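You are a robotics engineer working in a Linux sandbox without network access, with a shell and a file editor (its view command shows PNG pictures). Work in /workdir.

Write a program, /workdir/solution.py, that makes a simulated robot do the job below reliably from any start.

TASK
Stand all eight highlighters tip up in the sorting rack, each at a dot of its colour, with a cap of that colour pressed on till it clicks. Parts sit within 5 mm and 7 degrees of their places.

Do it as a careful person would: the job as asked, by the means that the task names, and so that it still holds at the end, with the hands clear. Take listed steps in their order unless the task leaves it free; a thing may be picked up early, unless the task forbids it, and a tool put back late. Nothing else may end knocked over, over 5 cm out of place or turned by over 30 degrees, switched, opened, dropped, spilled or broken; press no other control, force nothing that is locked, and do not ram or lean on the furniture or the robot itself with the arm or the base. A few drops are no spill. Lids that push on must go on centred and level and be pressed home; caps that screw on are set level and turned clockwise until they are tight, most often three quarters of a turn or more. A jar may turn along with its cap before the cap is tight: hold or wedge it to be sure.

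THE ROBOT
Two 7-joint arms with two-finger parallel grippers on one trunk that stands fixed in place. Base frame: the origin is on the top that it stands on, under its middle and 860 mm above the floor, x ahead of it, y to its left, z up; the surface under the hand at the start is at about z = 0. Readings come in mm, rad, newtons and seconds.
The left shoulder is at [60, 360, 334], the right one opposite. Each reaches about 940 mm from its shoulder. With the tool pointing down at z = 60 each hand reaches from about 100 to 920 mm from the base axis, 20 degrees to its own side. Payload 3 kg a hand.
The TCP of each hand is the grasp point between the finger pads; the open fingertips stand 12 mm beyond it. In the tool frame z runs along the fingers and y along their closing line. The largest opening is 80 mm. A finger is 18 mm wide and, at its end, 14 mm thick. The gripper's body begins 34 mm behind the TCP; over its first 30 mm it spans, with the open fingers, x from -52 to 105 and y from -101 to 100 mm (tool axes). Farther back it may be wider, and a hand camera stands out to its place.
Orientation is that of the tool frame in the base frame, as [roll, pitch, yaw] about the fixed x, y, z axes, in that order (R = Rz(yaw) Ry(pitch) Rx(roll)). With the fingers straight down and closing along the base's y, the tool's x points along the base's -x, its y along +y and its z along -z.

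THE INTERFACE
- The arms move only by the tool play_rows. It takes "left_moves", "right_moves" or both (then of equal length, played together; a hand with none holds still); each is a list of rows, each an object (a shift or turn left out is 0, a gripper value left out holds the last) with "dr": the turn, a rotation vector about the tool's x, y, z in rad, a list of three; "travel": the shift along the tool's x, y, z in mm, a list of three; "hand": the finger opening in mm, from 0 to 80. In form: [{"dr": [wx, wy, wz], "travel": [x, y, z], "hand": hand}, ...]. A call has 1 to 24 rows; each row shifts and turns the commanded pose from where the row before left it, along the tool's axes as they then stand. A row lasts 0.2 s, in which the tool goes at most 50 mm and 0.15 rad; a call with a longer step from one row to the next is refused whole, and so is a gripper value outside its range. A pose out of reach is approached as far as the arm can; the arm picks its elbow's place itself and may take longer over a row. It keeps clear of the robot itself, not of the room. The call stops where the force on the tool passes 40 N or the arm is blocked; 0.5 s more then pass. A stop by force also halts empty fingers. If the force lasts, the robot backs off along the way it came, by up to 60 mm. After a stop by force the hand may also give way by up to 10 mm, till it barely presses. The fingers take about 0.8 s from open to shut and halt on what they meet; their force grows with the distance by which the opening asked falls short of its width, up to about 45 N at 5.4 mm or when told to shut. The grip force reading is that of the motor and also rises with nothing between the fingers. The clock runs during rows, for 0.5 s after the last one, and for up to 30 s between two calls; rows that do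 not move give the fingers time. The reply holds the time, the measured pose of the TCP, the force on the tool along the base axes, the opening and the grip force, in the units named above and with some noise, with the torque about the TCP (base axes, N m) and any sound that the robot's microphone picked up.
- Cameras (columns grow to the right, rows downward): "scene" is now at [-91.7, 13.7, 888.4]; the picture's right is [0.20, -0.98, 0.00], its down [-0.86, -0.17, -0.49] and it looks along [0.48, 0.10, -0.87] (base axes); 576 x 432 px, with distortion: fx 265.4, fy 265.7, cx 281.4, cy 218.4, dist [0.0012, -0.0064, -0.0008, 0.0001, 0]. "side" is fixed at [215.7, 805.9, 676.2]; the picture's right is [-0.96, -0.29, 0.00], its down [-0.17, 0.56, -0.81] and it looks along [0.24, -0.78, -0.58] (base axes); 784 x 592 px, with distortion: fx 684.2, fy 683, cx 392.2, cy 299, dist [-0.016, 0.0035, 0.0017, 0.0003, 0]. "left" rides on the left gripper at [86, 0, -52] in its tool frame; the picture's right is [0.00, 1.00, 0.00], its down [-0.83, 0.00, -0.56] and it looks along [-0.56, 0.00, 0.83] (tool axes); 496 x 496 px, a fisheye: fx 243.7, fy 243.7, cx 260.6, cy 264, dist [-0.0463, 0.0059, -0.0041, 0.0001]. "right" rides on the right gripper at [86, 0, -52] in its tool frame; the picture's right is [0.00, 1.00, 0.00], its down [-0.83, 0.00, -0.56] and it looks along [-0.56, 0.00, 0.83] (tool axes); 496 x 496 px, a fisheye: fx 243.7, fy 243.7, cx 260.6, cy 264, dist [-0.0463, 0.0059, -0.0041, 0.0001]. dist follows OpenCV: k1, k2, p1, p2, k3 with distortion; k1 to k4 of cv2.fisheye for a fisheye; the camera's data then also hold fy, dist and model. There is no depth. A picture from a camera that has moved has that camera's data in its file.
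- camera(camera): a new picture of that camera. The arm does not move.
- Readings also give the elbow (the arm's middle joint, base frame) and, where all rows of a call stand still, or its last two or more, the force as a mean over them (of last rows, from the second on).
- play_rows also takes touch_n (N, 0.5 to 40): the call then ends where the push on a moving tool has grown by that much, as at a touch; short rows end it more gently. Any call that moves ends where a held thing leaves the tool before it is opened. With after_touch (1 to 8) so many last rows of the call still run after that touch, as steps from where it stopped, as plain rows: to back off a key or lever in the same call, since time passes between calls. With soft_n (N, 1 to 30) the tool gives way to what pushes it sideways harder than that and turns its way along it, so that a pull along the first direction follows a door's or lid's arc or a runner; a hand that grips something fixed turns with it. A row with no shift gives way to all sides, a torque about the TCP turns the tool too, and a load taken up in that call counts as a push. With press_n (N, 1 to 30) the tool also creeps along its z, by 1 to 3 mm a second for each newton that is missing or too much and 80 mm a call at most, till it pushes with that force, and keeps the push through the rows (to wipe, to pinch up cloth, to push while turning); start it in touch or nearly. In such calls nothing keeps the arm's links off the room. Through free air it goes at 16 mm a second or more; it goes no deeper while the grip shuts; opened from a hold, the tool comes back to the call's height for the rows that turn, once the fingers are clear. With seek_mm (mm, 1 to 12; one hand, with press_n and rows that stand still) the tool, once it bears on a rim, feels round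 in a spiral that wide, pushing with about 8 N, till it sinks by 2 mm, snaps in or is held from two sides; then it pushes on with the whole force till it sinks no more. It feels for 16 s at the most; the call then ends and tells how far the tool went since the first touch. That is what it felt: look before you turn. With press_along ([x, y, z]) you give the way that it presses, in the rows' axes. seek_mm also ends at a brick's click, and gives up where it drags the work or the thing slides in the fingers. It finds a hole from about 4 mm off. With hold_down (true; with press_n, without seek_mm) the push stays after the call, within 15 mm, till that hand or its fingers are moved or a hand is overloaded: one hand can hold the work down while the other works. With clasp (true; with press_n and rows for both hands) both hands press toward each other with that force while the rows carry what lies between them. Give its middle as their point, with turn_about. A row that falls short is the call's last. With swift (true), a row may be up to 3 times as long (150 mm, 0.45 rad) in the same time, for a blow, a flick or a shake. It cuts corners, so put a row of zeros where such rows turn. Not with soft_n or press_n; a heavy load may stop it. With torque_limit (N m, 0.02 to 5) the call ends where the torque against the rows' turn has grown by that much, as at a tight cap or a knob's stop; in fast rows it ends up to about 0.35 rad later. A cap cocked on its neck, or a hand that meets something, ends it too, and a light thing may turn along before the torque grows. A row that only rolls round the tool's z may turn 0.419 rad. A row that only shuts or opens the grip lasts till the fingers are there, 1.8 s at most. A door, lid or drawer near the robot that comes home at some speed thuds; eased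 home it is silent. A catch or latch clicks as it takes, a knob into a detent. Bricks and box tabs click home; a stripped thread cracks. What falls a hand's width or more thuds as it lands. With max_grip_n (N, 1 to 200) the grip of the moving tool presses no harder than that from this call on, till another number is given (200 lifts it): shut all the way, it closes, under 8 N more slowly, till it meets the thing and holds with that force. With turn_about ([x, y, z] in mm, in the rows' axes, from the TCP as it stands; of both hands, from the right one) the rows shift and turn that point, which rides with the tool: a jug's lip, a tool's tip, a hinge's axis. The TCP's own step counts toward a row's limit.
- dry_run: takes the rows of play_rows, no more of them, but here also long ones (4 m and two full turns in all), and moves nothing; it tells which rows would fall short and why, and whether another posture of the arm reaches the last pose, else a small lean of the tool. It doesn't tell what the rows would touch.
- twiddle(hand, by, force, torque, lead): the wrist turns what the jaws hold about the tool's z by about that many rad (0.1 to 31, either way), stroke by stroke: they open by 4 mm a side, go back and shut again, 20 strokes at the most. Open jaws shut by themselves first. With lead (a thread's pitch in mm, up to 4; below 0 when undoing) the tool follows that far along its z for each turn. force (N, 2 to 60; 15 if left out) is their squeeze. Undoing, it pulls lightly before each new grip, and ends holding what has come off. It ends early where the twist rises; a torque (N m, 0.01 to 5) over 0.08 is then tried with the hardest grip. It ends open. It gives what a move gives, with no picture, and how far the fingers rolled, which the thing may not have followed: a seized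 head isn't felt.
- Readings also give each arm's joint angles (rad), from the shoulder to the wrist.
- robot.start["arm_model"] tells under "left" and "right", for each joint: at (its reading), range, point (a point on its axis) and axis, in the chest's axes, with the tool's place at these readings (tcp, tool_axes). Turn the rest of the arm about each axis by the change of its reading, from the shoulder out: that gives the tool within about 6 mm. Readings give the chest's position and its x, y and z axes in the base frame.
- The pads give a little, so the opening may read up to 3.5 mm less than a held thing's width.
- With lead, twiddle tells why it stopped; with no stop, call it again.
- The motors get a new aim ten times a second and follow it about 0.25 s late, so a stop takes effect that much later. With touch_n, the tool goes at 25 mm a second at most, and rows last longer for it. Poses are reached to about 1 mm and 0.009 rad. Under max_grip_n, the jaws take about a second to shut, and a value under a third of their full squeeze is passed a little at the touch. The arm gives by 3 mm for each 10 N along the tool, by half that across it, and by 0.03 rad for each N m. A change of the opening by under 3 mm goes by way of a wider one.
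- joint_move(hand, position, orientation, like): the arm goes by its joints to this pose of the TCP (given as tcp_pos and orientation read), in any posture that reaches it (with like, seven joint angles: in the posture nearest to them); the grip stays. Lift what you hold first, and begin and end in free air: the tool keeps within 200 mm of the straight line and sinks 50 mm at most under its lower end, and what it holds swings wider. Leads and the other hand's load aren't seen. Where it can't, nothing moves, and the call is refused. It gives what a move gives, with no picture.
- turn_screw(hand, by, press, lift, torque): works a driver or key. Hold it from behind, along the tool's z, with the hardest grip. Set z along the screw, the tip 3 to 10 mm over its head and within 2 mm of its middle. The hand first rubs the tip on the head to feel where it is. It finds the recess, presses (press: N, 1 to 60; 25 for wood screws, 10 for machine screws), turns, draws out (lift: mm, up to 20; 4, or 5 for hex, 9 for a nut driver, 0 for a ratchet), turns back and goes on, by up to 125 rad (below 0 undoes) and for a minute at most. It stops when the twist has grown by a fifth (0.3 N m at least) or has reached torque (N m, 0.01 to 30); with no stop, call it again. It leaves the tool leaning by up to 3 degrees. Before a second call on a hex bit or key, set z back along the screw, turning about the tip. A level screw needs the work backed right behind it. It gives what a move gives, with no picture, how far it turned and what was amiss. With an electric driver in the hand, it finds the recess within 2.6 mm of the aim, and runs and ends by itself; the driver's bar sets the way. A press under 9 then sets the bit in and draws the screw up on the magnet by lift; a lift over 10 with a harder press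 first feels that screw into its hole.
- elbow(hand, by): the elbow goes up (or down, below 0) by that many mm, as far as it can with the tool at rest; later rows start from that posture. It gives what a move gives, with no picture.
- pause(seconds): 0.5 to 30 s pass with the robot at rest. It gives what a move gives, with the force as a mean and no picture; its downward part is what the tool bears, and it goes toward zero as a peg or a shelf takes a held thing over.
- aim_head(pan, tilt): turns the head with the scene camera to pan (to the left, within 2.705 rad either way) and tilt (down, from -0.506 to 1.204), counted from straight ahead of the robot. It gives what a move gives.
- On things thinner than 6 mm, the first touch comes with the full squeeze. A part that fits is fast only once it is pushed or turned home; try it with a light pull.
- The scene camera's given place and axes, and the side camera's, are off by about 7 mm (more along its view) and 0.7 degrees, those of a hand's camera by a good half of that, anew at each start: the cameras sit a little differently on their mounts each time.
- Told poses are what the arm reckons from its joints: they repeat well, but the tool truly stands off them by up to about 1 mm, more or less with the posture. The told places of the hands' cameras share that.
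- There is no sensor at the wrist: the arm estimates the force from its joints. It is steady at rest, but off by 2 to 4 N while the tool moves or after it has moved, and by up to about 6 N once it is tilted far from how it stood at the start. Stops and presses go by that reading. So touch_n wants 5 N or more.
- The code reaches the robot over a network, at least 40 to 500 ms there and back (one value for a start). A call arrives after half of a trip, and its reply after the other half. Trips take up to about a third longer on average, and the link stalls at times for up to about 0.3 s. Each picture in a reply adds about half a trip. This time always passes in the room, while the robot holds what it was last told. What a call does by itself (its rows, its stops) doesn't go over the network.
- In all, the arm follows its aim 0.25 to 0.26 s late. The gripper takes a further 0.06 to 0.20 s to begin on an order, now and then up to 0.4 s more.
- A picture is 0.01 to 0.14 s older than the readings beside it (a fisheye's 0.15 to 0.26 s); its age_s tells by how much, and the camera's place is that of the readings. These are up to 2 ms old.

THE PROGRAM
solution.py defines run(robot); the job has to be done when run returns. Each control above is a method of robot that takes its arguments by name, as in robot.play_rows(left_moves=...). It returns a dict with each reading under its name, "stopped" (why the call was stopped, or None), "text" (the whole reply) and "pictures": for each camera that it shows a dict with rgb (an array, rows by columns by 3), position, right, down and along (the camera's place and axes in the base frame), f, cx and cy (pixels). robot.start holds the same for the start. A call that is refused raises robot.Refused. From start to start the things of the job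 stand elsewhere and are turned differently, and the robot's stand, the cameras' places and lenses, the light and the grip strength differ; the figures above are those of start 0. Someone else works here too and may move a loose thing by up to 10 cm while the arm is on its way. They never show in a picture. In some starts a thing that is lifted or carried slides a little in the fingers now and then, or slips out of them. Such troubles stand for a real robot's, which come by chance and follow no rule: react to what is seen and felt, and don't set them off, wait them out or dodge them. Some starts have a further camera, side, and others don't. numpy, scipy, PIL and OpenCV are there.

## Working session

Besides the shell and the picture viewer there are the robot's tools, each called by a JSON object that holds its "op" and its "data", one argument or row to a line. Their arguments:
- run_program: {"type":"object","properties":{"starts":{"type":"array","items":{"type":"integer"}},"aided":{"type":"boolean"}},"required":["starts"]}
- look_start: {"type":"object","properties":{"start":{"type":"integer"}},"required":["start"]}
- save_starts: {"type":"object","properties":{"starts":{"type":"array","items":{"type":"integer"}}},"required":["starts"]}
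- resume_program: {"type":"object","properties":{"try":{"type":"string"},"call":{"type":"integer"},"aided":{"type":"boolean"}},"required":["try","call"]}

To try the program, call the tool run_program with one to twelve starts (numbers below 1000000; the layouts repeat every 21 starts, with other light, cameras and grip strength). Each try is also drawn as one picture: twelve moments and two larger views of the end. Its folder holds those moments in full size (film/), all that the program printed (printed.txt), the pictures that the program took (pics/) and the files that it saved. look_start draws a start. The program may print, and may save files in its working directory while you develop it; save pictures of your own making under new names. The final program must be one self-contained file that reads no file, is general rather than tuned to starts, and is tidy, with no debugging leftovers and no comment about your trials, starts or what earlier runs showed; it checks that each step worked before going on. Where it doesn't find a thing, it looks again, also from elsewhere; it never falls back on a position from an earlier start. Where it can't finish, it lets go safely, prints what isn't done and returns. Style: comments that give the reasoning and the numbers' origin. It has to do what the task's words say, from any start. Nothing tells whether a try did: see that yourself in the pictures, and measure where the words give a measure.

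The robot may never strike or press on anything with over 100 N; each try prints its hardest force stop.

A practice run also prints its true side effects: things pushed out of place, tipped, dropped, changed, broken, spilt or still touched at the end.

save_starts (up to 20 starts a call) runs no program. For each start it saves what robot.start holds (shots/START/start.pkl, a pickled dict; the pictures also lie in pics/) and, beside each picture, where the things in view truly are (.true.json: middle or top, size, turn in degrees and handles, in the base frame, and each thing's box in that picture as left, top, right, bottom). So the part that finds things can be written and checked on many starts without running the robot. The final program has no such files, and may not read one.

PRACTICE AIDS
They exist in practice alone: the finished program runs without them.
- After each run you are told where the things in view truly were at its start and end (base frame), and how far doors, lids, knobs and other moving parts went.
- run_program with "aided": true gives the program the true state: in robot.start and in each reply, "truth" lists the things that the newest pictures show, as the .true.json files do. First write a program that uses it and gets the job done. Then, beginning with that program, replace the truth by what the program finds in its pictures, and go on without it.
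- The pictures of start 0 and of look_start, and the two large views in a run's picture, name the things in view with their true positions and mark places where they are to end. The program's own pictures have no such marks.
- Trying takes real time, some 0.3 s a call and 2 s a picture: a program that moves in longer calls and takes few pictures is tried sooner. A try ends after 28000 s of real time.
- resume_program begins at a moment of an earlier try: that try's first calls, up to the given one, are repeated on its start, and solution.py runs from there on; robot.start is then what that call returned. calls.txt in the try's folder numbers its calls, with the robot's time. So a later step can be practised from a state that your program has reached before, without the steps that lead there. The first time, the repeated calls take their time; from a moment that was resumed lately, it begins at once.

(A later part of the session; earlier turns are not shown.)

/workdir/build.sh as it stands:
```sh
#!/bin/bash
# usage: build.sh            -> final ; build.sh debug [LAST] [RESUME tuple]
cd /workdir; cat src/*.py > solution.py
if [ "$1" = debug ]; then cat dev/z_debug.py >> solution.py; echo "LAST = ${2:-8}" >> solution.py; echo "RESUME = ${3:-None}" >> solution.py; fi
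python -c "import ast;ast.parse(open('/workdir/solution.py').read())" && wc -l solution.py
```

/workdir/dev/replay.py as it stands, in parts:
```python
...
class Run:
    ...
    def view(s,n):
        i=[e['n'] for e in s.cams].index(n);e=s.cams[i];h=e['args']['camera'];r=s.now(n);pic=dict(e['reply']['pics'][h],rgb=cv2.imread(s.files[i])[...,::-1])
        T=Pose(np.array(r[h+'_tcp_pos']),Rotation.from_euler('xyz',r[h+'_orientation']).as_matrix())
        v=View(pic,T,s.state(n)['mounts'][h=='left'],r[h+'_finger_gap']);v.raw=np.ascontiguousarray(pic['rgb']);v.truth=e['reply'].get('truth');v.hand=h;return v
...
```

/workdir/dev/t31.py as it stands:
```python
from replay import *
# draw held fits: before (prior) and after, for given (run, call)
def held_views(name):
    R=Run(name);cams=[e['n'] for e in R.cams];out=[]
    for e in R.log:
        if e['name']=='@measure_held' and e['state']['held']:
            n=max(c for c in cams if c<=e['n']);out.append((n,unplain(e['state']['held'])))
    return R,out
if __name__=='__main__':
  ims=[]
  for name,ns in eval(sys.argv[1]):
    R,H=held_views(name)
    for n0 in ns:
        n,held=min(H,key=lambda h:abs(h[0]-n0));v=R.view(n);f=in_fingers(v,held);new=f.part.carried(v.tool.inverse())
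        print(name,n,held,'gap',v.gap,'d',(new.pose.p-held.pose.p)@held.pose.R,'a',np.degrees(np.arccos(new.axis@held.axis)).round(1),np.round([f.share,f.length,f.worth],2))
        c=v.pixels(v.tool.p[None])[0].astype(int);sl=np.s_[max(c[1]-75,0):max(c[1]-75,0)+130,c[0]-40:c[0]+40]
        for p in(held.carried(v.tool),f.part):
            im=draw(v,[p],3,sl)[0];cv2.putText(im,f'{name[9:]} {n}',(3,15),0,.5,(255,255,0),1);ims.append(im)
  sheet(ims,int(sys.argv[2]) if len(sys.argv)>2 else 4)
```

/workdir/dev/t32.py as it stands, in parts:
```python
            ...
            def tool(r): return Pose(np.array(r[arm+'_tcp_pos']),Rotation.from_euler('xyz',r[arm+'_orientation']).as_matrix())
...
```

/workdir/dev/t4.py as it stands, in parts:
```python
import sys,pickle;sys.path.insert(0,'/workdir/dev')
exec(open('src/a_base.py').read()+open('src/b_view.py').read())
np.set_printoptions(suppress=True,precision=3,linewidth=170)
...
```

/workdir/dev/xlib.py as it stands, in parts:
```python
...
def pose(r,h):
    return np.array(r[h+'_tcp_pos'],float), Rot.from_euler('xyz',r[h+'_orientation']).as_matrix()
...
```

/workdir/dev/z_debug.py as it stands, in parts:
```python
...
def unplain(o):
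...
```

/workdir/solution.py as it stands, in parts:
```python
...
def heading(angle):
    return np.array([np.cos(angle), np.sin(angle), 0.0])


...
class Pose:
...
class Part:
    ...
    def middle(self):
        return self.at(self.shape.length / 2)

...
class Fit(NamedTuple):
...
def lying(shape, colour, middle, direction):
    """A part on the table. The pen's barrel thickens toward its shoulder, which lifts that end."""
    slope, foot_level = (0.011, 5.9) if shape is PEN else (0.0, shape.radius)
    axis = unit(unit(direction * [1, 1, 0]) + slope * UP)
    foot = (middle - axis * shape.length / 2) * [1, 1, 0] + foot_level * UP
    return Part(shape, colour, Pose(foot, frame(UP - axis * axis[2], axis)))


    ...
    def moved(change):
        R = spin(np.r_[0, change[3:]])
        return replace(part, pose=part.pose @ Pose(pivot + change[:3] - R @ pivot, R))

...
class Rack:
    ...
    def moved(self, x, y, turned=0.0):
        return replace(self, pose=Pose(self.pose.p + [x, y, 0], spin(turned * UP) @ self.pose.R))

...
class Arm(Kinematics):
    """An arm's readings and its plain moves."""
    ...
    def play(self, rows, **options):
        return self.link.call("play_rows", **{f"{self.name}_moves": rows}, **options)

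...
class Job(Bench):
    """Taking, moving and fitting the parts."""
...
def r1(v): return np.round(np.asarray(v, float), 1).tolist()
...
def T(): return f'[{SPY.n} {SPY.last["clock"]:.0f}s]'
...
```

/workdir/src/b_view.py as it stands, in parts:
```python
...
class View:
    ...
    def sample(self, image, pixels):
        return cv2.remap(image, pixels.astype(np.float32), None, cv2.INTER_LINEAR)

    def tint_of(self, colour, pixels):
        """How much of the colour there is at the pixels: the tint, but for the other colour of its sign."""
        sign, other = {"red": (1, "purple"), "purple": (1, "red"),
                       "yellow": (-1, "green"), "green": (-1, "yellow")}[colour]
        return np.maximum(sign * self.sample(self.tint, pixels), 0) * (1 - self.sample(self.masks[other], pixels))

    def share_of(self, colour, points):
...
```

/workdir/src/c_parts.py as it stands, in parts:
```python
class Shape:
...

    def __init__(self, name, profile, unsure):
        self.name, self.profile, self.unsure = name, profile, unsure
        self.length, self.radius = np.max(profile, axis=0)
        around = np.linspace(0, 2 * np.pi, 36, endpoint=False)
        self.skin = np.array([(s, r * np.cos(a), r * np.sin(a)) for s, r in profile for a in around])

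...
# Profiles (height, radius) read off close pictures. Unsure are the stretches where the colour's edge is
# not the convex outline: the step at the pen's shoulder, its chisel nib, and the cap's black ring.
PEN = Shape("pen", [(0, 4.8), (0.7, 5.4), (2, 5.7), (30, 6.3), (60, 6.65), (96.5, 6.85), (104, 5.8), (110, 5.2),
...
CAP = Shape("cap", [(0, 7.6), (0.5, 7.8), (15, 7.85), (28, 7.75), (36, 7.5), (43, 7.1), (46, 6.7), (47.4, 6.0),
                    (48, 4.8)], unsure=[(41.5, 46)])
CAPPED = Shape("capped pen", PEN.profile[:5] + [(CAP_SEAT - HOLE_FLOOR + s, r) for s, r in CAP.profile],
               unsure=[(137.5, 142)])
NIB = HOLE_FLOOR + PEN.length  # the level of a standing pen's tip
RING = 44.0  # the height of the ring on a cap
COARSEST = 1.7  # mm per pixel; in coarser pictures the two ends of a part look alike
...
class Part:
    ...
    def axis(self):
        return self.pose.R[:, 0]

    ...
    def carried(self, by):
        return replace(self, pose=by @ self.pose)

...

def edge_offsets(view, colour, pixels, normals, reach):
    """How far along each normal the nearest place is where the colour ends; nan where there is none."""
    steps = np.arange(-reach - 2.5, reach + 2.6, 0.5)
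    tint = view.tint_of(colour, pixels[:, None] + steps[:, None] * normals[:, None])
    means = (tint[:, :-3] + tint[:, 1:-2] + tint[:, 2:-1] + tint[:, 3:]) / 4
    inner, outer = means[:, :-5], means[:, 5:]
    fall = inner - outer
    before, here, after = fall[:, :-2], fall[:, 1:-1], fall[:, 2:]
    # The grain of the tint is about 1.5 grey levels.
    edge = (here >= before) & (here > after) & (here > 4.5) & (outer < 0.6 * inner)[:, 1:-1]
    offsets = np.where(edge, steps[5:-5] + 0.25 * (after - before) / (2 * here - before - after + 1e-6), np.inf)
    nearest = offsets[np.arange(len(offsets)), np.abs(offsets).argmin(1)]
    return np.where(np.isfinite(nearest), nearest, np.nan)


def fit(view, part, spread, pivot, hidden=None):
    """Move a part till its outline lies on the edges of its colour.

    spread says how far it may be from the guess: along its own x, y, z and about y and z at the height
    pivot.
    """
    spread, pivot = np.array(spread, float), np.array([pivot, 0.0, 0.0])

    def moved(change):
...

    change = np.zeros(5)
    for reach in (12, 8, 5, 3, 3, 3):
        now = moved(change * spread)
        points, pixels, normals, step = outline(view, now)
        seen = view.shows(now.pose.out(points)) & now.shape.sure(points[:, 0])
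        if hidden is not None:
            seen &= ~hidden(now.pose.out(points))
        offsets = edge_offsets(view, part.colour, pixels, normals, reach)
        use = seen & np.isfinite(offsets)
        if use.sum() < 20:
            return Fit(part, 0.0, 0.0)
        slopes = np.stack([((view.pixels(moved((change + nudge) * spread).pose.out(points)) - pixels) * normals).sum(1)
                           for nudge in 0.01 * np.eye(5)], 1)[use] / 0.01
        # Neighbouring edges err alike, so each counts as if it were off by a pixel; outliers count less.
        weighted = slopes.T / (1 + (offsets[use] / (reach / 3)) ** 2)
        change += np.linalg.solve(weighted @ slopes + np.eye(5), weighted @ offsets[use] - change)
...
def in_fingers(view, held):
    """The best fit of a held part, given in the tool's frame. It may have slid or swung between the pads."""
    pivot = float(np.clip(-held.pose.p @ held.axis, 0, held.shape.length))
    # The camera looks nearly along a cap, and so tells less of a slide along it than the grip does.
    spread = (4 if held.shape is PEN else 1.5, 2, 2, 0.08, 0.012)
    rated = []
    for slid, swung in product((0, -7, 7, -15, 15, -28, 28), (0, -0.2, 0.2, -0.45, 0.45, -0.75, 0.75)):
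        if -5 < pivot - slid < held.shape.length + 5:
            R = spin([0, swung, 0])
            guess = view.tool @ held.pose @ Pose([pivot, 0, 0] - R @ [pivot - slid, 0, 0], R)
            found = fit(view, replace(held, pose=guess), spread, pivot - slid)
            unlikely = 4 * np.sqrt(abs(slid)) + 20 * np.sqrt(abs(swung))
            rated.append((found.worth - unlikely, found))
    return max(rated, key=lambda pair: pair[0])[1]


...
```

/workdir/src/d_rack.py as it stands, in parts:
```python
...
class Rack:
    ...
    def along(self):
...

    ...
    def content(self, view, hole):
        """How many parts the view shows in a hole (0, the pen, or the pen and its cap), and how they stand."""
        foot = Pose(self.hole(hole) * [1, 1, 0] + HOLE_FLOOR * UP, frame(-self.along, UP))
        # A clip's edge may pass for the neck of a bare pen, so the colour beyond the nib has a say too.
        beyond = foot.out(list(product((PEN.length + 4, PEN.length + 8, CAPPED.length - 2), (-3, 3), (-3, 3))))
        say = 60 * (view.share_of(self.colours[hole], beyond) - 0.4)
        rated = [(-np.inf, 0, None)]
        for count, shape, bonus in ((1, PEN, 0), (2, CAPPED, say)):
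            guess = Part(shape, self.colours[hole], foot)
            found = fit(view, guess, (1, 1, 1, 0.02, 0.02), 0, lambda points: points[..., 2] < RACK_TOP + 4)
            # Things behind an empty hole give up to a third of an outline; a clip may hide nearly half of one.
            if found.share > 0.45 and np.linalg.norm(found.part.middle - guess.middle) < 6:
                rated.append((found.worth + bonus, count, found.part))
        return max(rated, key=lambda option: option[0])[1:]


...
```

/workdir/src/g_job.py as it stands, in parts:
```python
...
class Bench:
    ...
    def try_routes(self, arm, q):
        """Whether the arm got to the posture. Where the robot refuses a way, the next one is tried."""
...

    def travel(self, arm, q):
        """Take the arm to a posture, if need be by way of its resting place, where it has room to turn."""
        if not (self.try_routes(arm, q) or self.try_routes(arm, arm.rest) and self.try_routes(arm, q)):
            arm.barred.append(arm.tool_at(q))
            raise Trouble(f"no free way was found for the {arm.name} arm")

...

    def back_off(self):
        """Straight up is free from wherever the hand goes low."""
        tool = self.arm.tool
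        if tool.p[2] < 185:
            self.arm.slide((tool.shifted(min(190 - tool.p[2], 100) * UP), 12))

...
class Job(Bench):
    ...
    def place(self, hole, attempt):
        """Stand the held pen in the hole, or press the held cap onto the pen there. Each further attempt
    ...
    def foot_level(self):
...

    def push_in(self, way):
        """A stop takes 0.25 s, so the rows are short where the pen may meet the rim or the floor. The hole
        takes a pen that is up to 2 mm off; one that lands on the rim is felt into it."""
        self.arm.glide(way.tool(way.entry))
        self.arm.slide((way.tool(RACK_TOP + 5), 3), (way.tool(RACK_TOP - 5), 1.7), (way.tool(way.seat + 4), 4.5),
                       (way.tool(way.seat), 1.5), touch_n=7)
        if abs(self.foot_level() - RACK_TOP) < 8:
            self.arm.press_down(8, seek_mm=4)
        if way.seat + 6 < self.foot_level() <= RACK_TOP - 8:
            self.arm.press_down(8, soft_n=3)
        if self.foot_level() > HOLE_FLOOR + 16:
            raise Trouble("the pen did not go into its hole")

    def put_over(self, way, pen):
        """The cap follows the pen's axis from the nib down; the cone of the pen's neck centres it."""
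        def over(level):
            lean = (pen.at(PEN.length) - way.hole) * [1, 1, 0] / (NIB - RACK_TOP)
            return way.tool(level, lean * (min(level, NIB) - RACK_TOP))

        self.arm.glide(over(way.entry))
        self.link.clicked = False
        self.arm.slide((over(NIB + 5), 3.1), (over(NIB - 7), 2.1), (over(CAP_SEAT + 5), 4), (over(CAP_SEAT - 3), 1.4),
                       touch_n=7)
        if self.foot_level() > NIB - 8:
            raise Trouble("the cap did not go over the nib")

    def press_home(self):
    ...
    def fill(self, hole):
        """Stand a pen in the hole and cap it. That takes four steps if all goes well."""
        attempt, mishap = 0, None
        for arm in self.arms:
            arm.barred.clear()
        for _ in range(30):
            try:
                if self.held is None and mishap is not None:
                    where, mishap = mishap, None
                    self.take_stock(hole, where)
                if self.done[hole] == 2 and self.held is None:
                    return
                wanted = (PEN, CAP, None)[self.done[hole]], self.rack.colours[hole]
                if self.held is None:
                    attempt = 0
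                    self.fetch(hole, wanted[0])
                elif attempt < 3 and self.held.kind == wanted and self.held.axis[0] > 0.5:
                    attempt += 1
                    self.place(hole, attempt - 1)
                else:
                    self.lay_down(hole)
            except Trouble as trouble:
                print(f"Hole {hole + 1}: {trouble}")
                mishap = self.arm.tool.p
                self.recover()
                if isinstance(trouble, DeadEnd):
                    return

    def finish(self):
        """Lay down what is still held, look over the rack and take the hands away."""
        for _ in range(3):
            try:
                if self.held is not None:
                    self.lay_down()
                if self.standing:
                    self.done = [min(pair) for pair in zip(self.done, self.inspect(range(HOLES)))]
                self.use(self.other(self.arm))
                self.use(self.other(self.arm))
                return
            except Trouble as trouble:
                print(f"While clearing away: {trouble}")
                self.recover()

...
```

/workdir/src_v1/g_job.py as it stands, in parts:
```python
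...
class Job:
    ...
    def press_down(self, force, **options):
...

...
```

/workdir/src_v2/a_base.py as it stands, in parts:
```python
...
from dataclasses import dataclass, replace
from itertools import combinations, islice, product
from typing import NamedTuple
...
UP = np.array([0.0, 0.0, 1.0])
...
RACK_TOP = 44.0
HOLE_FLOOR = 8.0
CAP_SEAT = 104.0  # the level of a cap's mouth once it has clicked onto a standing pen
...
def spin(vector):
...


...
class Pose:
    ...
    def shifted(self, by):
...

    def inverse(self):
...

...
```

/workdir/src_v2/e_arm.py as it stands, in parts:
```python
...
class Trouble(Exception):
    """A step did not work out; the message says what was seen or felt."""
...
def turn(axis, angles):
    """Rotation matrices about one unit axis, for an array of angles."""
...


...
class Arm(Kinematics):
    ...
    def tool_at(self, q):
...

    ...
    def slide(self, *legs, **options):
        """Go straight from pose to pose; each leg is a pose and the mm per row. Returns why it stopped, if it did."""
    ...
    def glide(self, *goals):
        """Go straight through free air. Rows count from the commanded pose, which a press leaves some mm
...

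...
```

```bash
cd /workdir && python - <<'EOF'
def sub(path, old, new):
    s=open(path).read()
    assert s.count(old)==1, (path, old, s.count(old))
    open(path,'w').write(s.replace(old,new))
sub('src/b_view.py','''    def tint_of(self, colour, pixels):
        """How much of the colour there is at the pixels: the tint, but for the other colour of its sign."""
        sign, other = {"red": (1, "purple"), "purple": (1, "red"),
                       "yellow": (-1, "green"), "green": (-1, "yellow")}[colour]
        return np.maximum(sign * self.sample(self.tint, pixels), 0) * (1 - self.sample(self.masks[other], pixels))
''','''    def tint_of(self, colour, pixels, strict=True):
        """How much of the colour there is at the pixels: the tint, if strict without the other colour of its sign."""
        sign, other = {"red": (1, "purple"), "purple": (1, "red"),
                       "yellow": (-1, "green"), "green": (-1, "yellow")}[colour]
        tint = np.maximum(sign * self.sample(self.tint, pixels), 0)
        return tint * (1 - self.sample(self.masks[other], pixels)) if strict else tint
''')
sub('src/c_parts.py','def edge_offsets(view, colour, pixels, normals, reach):','def edge_offsets(view, colour, pixels, normals, reach, strict=True):')
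sub('src/c_parts.py','pixels[:, None] + steps[:, None] * normals[:, None])','pixels[:, None] + steps[:, None] * normals[:, None], strict)')
sub('src/c_parts.py','def fit(view, part, spread, pivot, hidden=None):','def fit(view, part, spread, pivot, hidden=None, strict=True):')
sub('src/c_parts.py','edge_offsets(view, part.colour, pixels, normals, reach)','edge_offsets(view, part.colour, pixels, normals, reach, strict)')
sub('src/c_parts.py','''            found = fit(view, replace(held, pose=guess), spread, pivot - slid)
''','''            # Seen along its length a part mirrors the table, which turns green to yellow and purple to red.
            found = fit(view, replace(held, pose=guess), spread, pivot - slid, strict=False)
''')
sub('src/d_rack.py','found.share > 0.45','found.share > 0.5')
sub('src/d_rack.py',"# Things behind an empty hole give up to a third of an outline; a clip may hide nearly half of one.","# Things behind an empty hole give up to 0.4 of an outline; a clip may hide as much of one.")
EOF
cat > dev/t36.py <<'EOF'
from t31 import *
# refit first and second views from the grip's prior; compare
import os
if os.environ.get('SURE'): CAP.unsure=[(100,101)]
rows={'pen':[],'cap':[]}
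for name in sys.argv[1:]:
    R=Run(name);L=R.log;seq=[];cams=[e['n'] for e in R.cams]
    for i,e in enumerate(L):
        if e['name']=='@pick': seq=[]
        if e['name']=='@measure_held' and e['state']['held']:
            seq.append((max(c for c in cams if c<=e['n']),unplain(e['state']['held'])))
            if len(seq)==2 and seq[0][1].shape.name in os.environ.get('KIND','pencap'):
                P=[seq[0][1]];sh=[]
                for n,_ in seq:
                    v=R.view(n);f=in_fingers(v,P[-1]);P.append(f.part.carried(v.tool.inverse()));sh.append(f.share)
                f=np.array([p.pose.p for p in P]);ang=[np.degrees(np.arctan2(p.axis[2],p.axis[0])) for p in P]
                rows[P[0].shape.name].append([*(f[1]-f[0]),*(f[2]-f[0]),*(f[2]-f[1]),ang[1]-ang[0],ang[2]-ang[1],*sh])
                if np.abs(f[2]-f[1])[1:].max()>1.3 or abs(ang[2]-ang[1])>3: print(name,e['n'],P[0],'first-prior',f[1]-f[0],'second-prior',f[2]-f[0],np.round(ang,1),np.round(sh,2),flush=True)
for k,a in rows.items():
    if a: a=np.array(a);print(k,len(a),'\nmean',a.mean(0),'\nsd  ',a.std(0),'\nmin',a.min(0))
EOF
export OMP_NUM_THREADS=1; (KIND=pen python dev/t36.py $(ls runs | grep -E '^01[789]') > /tmp/a.txt &  KIND=cap python dev/t36.py $(ls runs | grep -E '^01[789]') > /tmp/b.txt; wait); cat /tmp/a.txt /tmp/b.txt; SURE=1 KIND=cap python dev/t36.py $(ls runs | grep -E '^01[789]')
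```

```text
018_start4217 330 purple pen first-prior [-2.49  0.45 -0.31] second-prior [-0.51 -0.04  1.11] [-10.3  -9.  -10.8] [0.77 0.85]
019_start31504 148 red pen first-prior [-1.89  0.38  0.  ] second-prior [-4.54  0.66 -4.47] [-10.3  -8.9  -5.4] [0.95 0.81]
019_start42007 147 red pen first-prior [-1.76 -0.24  0.5 ] second-prior [ 1.46  0.1  -2.08] [-10.2  -9.3  -8.2] [0.89 0.91]
019_start52508 189 green pen first-prior [-1.42 -0.31  0.19] second-prior [ 1.12 -0.51  2.01] [-10.3  -9.3 -10.9] [0.95 0.91]
019_start63009 96 yellow pen first-prior [-1.34  0.73 -0.45] second-prior [-1.97  0.1   1.33] [-10.4  -8.9  -9.7] [0.81 0.8 ]
019_start73512 105 yellow pen first-prior [-2.12 -0.35  0.05] second-prior [-0.99 -0.71 -2.63] [-10.1  -8.6  -7.3] [0.8  0.85]
pen 126 
mean [-1.39 -0.05 -0.17 -0.93 -0.22 -0.41  0.46 -0.17 -0.23  0.95  0.03  0.86  0.85] 
sd   [0.8  0.53 0.56 1.03 0.49 0.77 0.82 0.27 0.66 0.44 0.51 0.06 0.06] 
min [-3.06 -1.58 -1.43 -4.54 -1.62 -4.47 -2.65 -1.03 -4.48 -1.66 -1.88  0.6   0.58]
017_start73 317 green cap first-prior [-1.6  -2.02  0.3 ] second-prior [-1.87 -2.3   2.44] [ -9.9  -9.7 -11. ] [0.69 0.68]
017_start73 464 red cap first-prior [-0.64 -0.21 -1.15] second-prior [-0.82  0.12 -4.15] [-17.3 -16.5  -9.4] [0.8  0.81]
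019_start42007 127 yellow cap first-prior [-1.55 -1.72 -0.44] second-prior [-1.69 -1.82 -2.2 ] [-9.8 -8.9 -5.3] [0.63 0.69]
019_start42007 167 red cap first-prior [-1.54 -1.78  0.39] second-prior [-0.77 -2.1   2.27] [-17.  -16.5 -21.6] [0.77 0.76]
019_start63009 77 purple cap first-prior [ 0.43 -1.45 -0.71] second-prior [-0.8  -1.26  0.63] [-9.5 -2.6 -9.4] [0.76 0.63]
019_start63009 204 green cap first-prior [-1.89 -2.03  0.72] second-prior [-5.5  -2.08  2.33] [-9.8 -8.9 -6.6] [0.75 0.76]
cap 126 
mean [-1.12 -1.66 -0.04 -1.18 -1.74  0.13 -0.06 -0.08  0.17  0.67  0.03  0.78  0.73] 
sd   [0.71 0.52 1.33 1.13 0.55 1.53 0.86 0.16 0.56 1.34 1.19 0.06 0.07] 
min [-2.86 -2.34 -8.37 -5.5  -2.4  -8.4  -3.61 -0.41 -3.   -5.6  -6.72  0.61  0.49]
017_start73 464 red cap first-prior [-0.62 -0.2  -1.17] second-prior [-0.87  0.12 -4.13] [-17.3 -16.5  -9.4] [0.86 0.83]
019_start42007 127 yellow cap first-prior [-0.91 -1.71 -0.73] second-prior [-1.36 -1.82 -2.34] [-9.8 -9.3 -5.5] [0.71 0.74]
019_start42007 167 red cap first-prior [-0.8  -1.76  0.01] second-prior [-0.13 -2.11  1.82] [-17.  -16.9 -19. ] [0.82 0.82]
cap 126 
mean [-1.02 -1.65 -0.08 -0.93 -1.72  0.01  0.1  -0.07  0.09  0.57  0.07  0.82  0.78] 
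sd   [0.67 0.52 1.33 0.99 0.54 1.48 0.84 0.16 0.48 1.06 0.92 0.05 0.06] 
min [-3.13 -2.34 -8.67 -3.54 -2.4  -8.76 -1.52 -0.39 -2.97 -2.66 -2.45  0.7   0.62]
```

```bash
cd /workdir && python - <<'EOF'
def sub(path, old, new):
    s=open(path).read()
    assert s.count(old)==1, (path, old, s.count(old))
    open(path,'w').write(s.replace(old,new))
sub('src/c_parts.py','def __init__(self, name, profile, unsure):','def __init__(self, name, profile, unsure=()):')
sub('src/c_parts.py','''# not the convex outline: the step at the pen's shoulder, its chisel nib, and the cap's black ring.''','''# not the convex outline: the step at the pen's shoulder and its chisel nib.''')
sub('src/c_parts.py','''(48, 4.8)], unsure=[(41.5, 46)])''','''(48, 4.8)])''')
sub('src/c_parts.py','''for s, r in CAP.profile],
               unsure=[(137.5, 142)])''','''for s, r in CAP.profile])''')
sub('src/c_parts.py','the height of the ring on a cap','the height of the black ring on a cap')

s=open('src/g_job.py').read()
a=s.index('    def travel(self, arm, q):');b=s.index('    def back_off(self)')
s=s[:a]+'''    def retire(self, arm):
        """Take the arm to its resting place. Where no way leads there, one may from higher up."""
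        for _ in range(4):
            if self.try_routes(arm, arm.rest):
                return
            arm.slide((arm.tool.shifted(70 * UP), 25))
        raise Trouble(f"no free way back was found for the {arm.name} arm")

    def travel(self, arm, q):
        """Take the arm to a posture, if need be by way of its resting place, where it has room to turn."""
        if not self.try_routes(arm, q):
            self.retire(arm)
            if not self.try_routes(arm, q):
                arm.barred.append(arm.tool_at(q))
                raise Trouble(f"no free way was found for the {arm.name} arm")

    def use(self, arm):
        """Make this the arm at work."""
        other = self.other(arm)
        if np.abs(other.joints - other.rest).max() > 0.3:
            self.retire(other)
        self.arm = arm

'''+s[b:]
a=s.index('    def push_in(self, way):');b=s.index('    def put_over(self')
s=s[:a]+'''    def push_in(self, way):
        """A stop takes 0.25 s, so the rows are short where the pen may meet the rim or the floor. The hole
        takes a pen that is up to 2 mm off. One that lands on the rim is lifted and tried around that spot,
        since feeling about with it would drag the loose rack along."""
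        level = way.entry
        for reach, quarters in ((0, 0), (2, 0), (2, 3), (2, 2), (2, 1), (3.5, 0.5), (3.5, 3.5), (3.5, 2.5), (3.5, 1.5)):
            tool = partial(way.tool, aside=reach * spin(quarters * np.pi / 2 * UP) @ way.ahead)
            self.arm.glide(tool(level))
            self.arm.slide((tool(RACK_TOP + 4), 3), (tool(RACK_TOP - 6), 1.7), (tool(way.seat + 4), 4.5),
                           (tool(way.seat), 1.5), touch_n=7)
            if not RACK_TOP - 12 < self.foot_level() < RACK_TOP + 8:
                break
            level = self.foot_level() + 8
        if way.seat + 6 < self.foot_level() <= RACK_TOP - 12:
            self.arm.press_down(8, soft_n=3)
        if self.foot_level() > HOLE_FLOOR + 16:
            raise Trouble("the pen did not go into its hole")

'''+s[b:]
open('src/g_job.py','w').write(s)
sub('src/a_base.py','from itertools import','from functools import partial\nfrom itertools import')
sub('src/g_job.py','''        self.arm.slide((over(NIB + 5), 3.1), (over(NIB - 7), 2.1), (over(CAP_SEAT + 5), 4), (over(CAP_SEAT - 3), 1.4),
                       touch_n=7)
        if self.foot_level() > NIB - 8:
            raise Trouble("the cap did not go over the nib")
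''','''        touched = self.arm.slide((over(NIB + 5), 3.1), (over(NIB - 7), 2.5), (over(CAP_SEAT + 5), 4.1),
                                 (over(CAP_SEAT - 8), 1.5), touch_n=7)
        if self.foot_level() > NIB - 8 or not (touched or self.link.clicked):
            raise Trouble("the cap did not go over the nib")
''')
sub('src/g_job.py','elif attempt < 3 and','elif attempt < 2 and')
sub('src/g_job.py','''                self.use(self.other(self.arm))
                self.use(self.other(self.arm))
''','''                self.retire(self.arm)
                self.use(self.arm)
''')
EOF
python - <<'EOF'
# rows in the cap's descent
print(sum(int(d/s)+1 for d,s in ((9,3.1),(12,2.5),(21,4.1),(13,1.5))), sum(int(d/s)+1 for d,s in ((10,3),(10,1.7),(26,4.5),(4,1.5))))
EOF
python dev/t28.py $(ls runs | grep -E '^01[789]') | grep -v '2, 2, 2, 2, 2, 2, 2, 2'; python dev/t30.py 017_start27 017_start32 017_start73 015_start13 | grep -v count
```

```text
23 19
0 505
0 127 min [  0.     0.    -5.38 -23.37   0.  ] max [ 0.4   0.38 11.27 14.29  0.  ] diff pen-capped [16.26 16.77 48.22 51.94]
1 253 min [  0.62   0.11  26.36 -28.44   0.  ] max [ 0.96  0.6  76.5  52.99  0.07] diff pen-capped [ 15.93  17.64 110.62 116.19]
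2 125 min [ 0.35  0.57  5.43 40.88  0.75] max [  0.68   0.96  39.17 105.01   1.  ] diff pen-capped [-110.75 -105.36  -59.    -46.18]
017_start27 27 notes 4s
017_start32 24 notes 4s
017_start73 27 notes 4s
015_start13 29 notes 4s
```

```bash
cd /workdir && cat > dev/z_faults.py <<'EOF'

# ======== injected faults (development only) ========
class F: plan = None; count = 0; armed = None; job = None
def drop(j, why):
    print(T(), '*** DROP', why, j.held, r1(j.arm.tool.p)); j.arm.play([{'hand': 40.0}, {}, {}]); j.arm.play([{'hand': 0.0}, {}])
    if SPY.last.get('truth'):
        t = [t for t in SPY.last['truth'] if t['centre'][2] < 60 and (t['tilt'] < 80 or t['tilt'] > 100 or not 5 < t['centre'][2] < 10)]
        print('    odd:', [(x['name'][12:], x['centre'], x['tilt']) for x in t])
    raise Trouble('(injected) the thing left the hand')
_fetch = Job.fetch
def fetch(j, hole, shape):
    if F.plan is None:
        F.rng = np.random.default_rng(int(abs(SPY.start['right_tcp_pos'][0] * 10 + SPY.start['left_tcp_pos'][1] * 1000)) + SEED); F.job = j
        F.plan = dict(zip(F.rng.choice(16, NFAULTS, replace=False).tolist(), F.rng.choice(KINDS, NFAULTS).tolist())); print('faults', F.plan)
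    F.armed = F.plan.pop(2 * hole + (shape is CAP), F.armed)
    if F.armed == 'move':
        F.armed = None
        for i, p in enumerate(j.parts):
            if p.kind == (shape, j.rack.colours[hole]):
                j.parts[i] = replace(lying(*p.kind, p.middle + F.rng.uniform(15, 100) * heading(F.rng.uniform(0, 6.3)), spin(F.rng.normal(0, .3) * UP) @ p.axis), grain=p.grain)
                print(T(), '*** MOVED record', p, r1(p.middle[:2]), r1(j.parts[i].middle[:2]))
    return _fetch(j, hole, shape)
Job.fetch = fetch
_place = Job.place
def place(j, hole, attempt):
    if F.armed == 'lift': F.armed = None; drop(j, 'lift')
    if F.armed == 'rack':
        F.armed = None; d = F.rng.uniform(20, 100) * heading(F.rng.uniform(0, 6.3)); j.rack = j.rack.moved(*d[:2], F.rng.normal(0, .15)); print(T(), '*** RACK record', r1(d))
    return _place(j, hole, attempt)
Job.place = place
_swing = Arm.swing
def swing(a, q):
    if F.armed == 'carry' and F.job.held is not None:
        _swing(a, a.joints + F.rng.uniform(.3, .9) * (q - a.joints)); F.armed = None; drop(F.job, 'carry')
    _swing(a, q)
    if F.armed == 'wait' and F.job.held is not None: F.armed = None; drop(F.job, 'wait')
Arm.swing = swing
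def entry_fault(name):
    old = getattr(Job, name)
    def new(j, way, *a):
        if F.armed == 'entry':
            F.armed = None; s = F.rng.choice([1, 1, .8, .6]); e = way.tool(way.entry); j.arm.glide(Pose(s * e.p + (1 - s) * j.arm.tool.p, e.R)); drop(j, f'entry {s}')
        return old(j, way, *a)
    setattr(Job, name, new)
entry_fault('push_in'); entry_fault('put_over')
SEED = 0; NFAULTS = 4; KINDS = ['lift', 'carry', 'carry', 'wait', 'entry', 'move', 'rack']
MAXCALLS = 1100
EOF
./build.sh debug && cat dev/z_faults.py >> solution.py
```

```text
1724 solution.py
```

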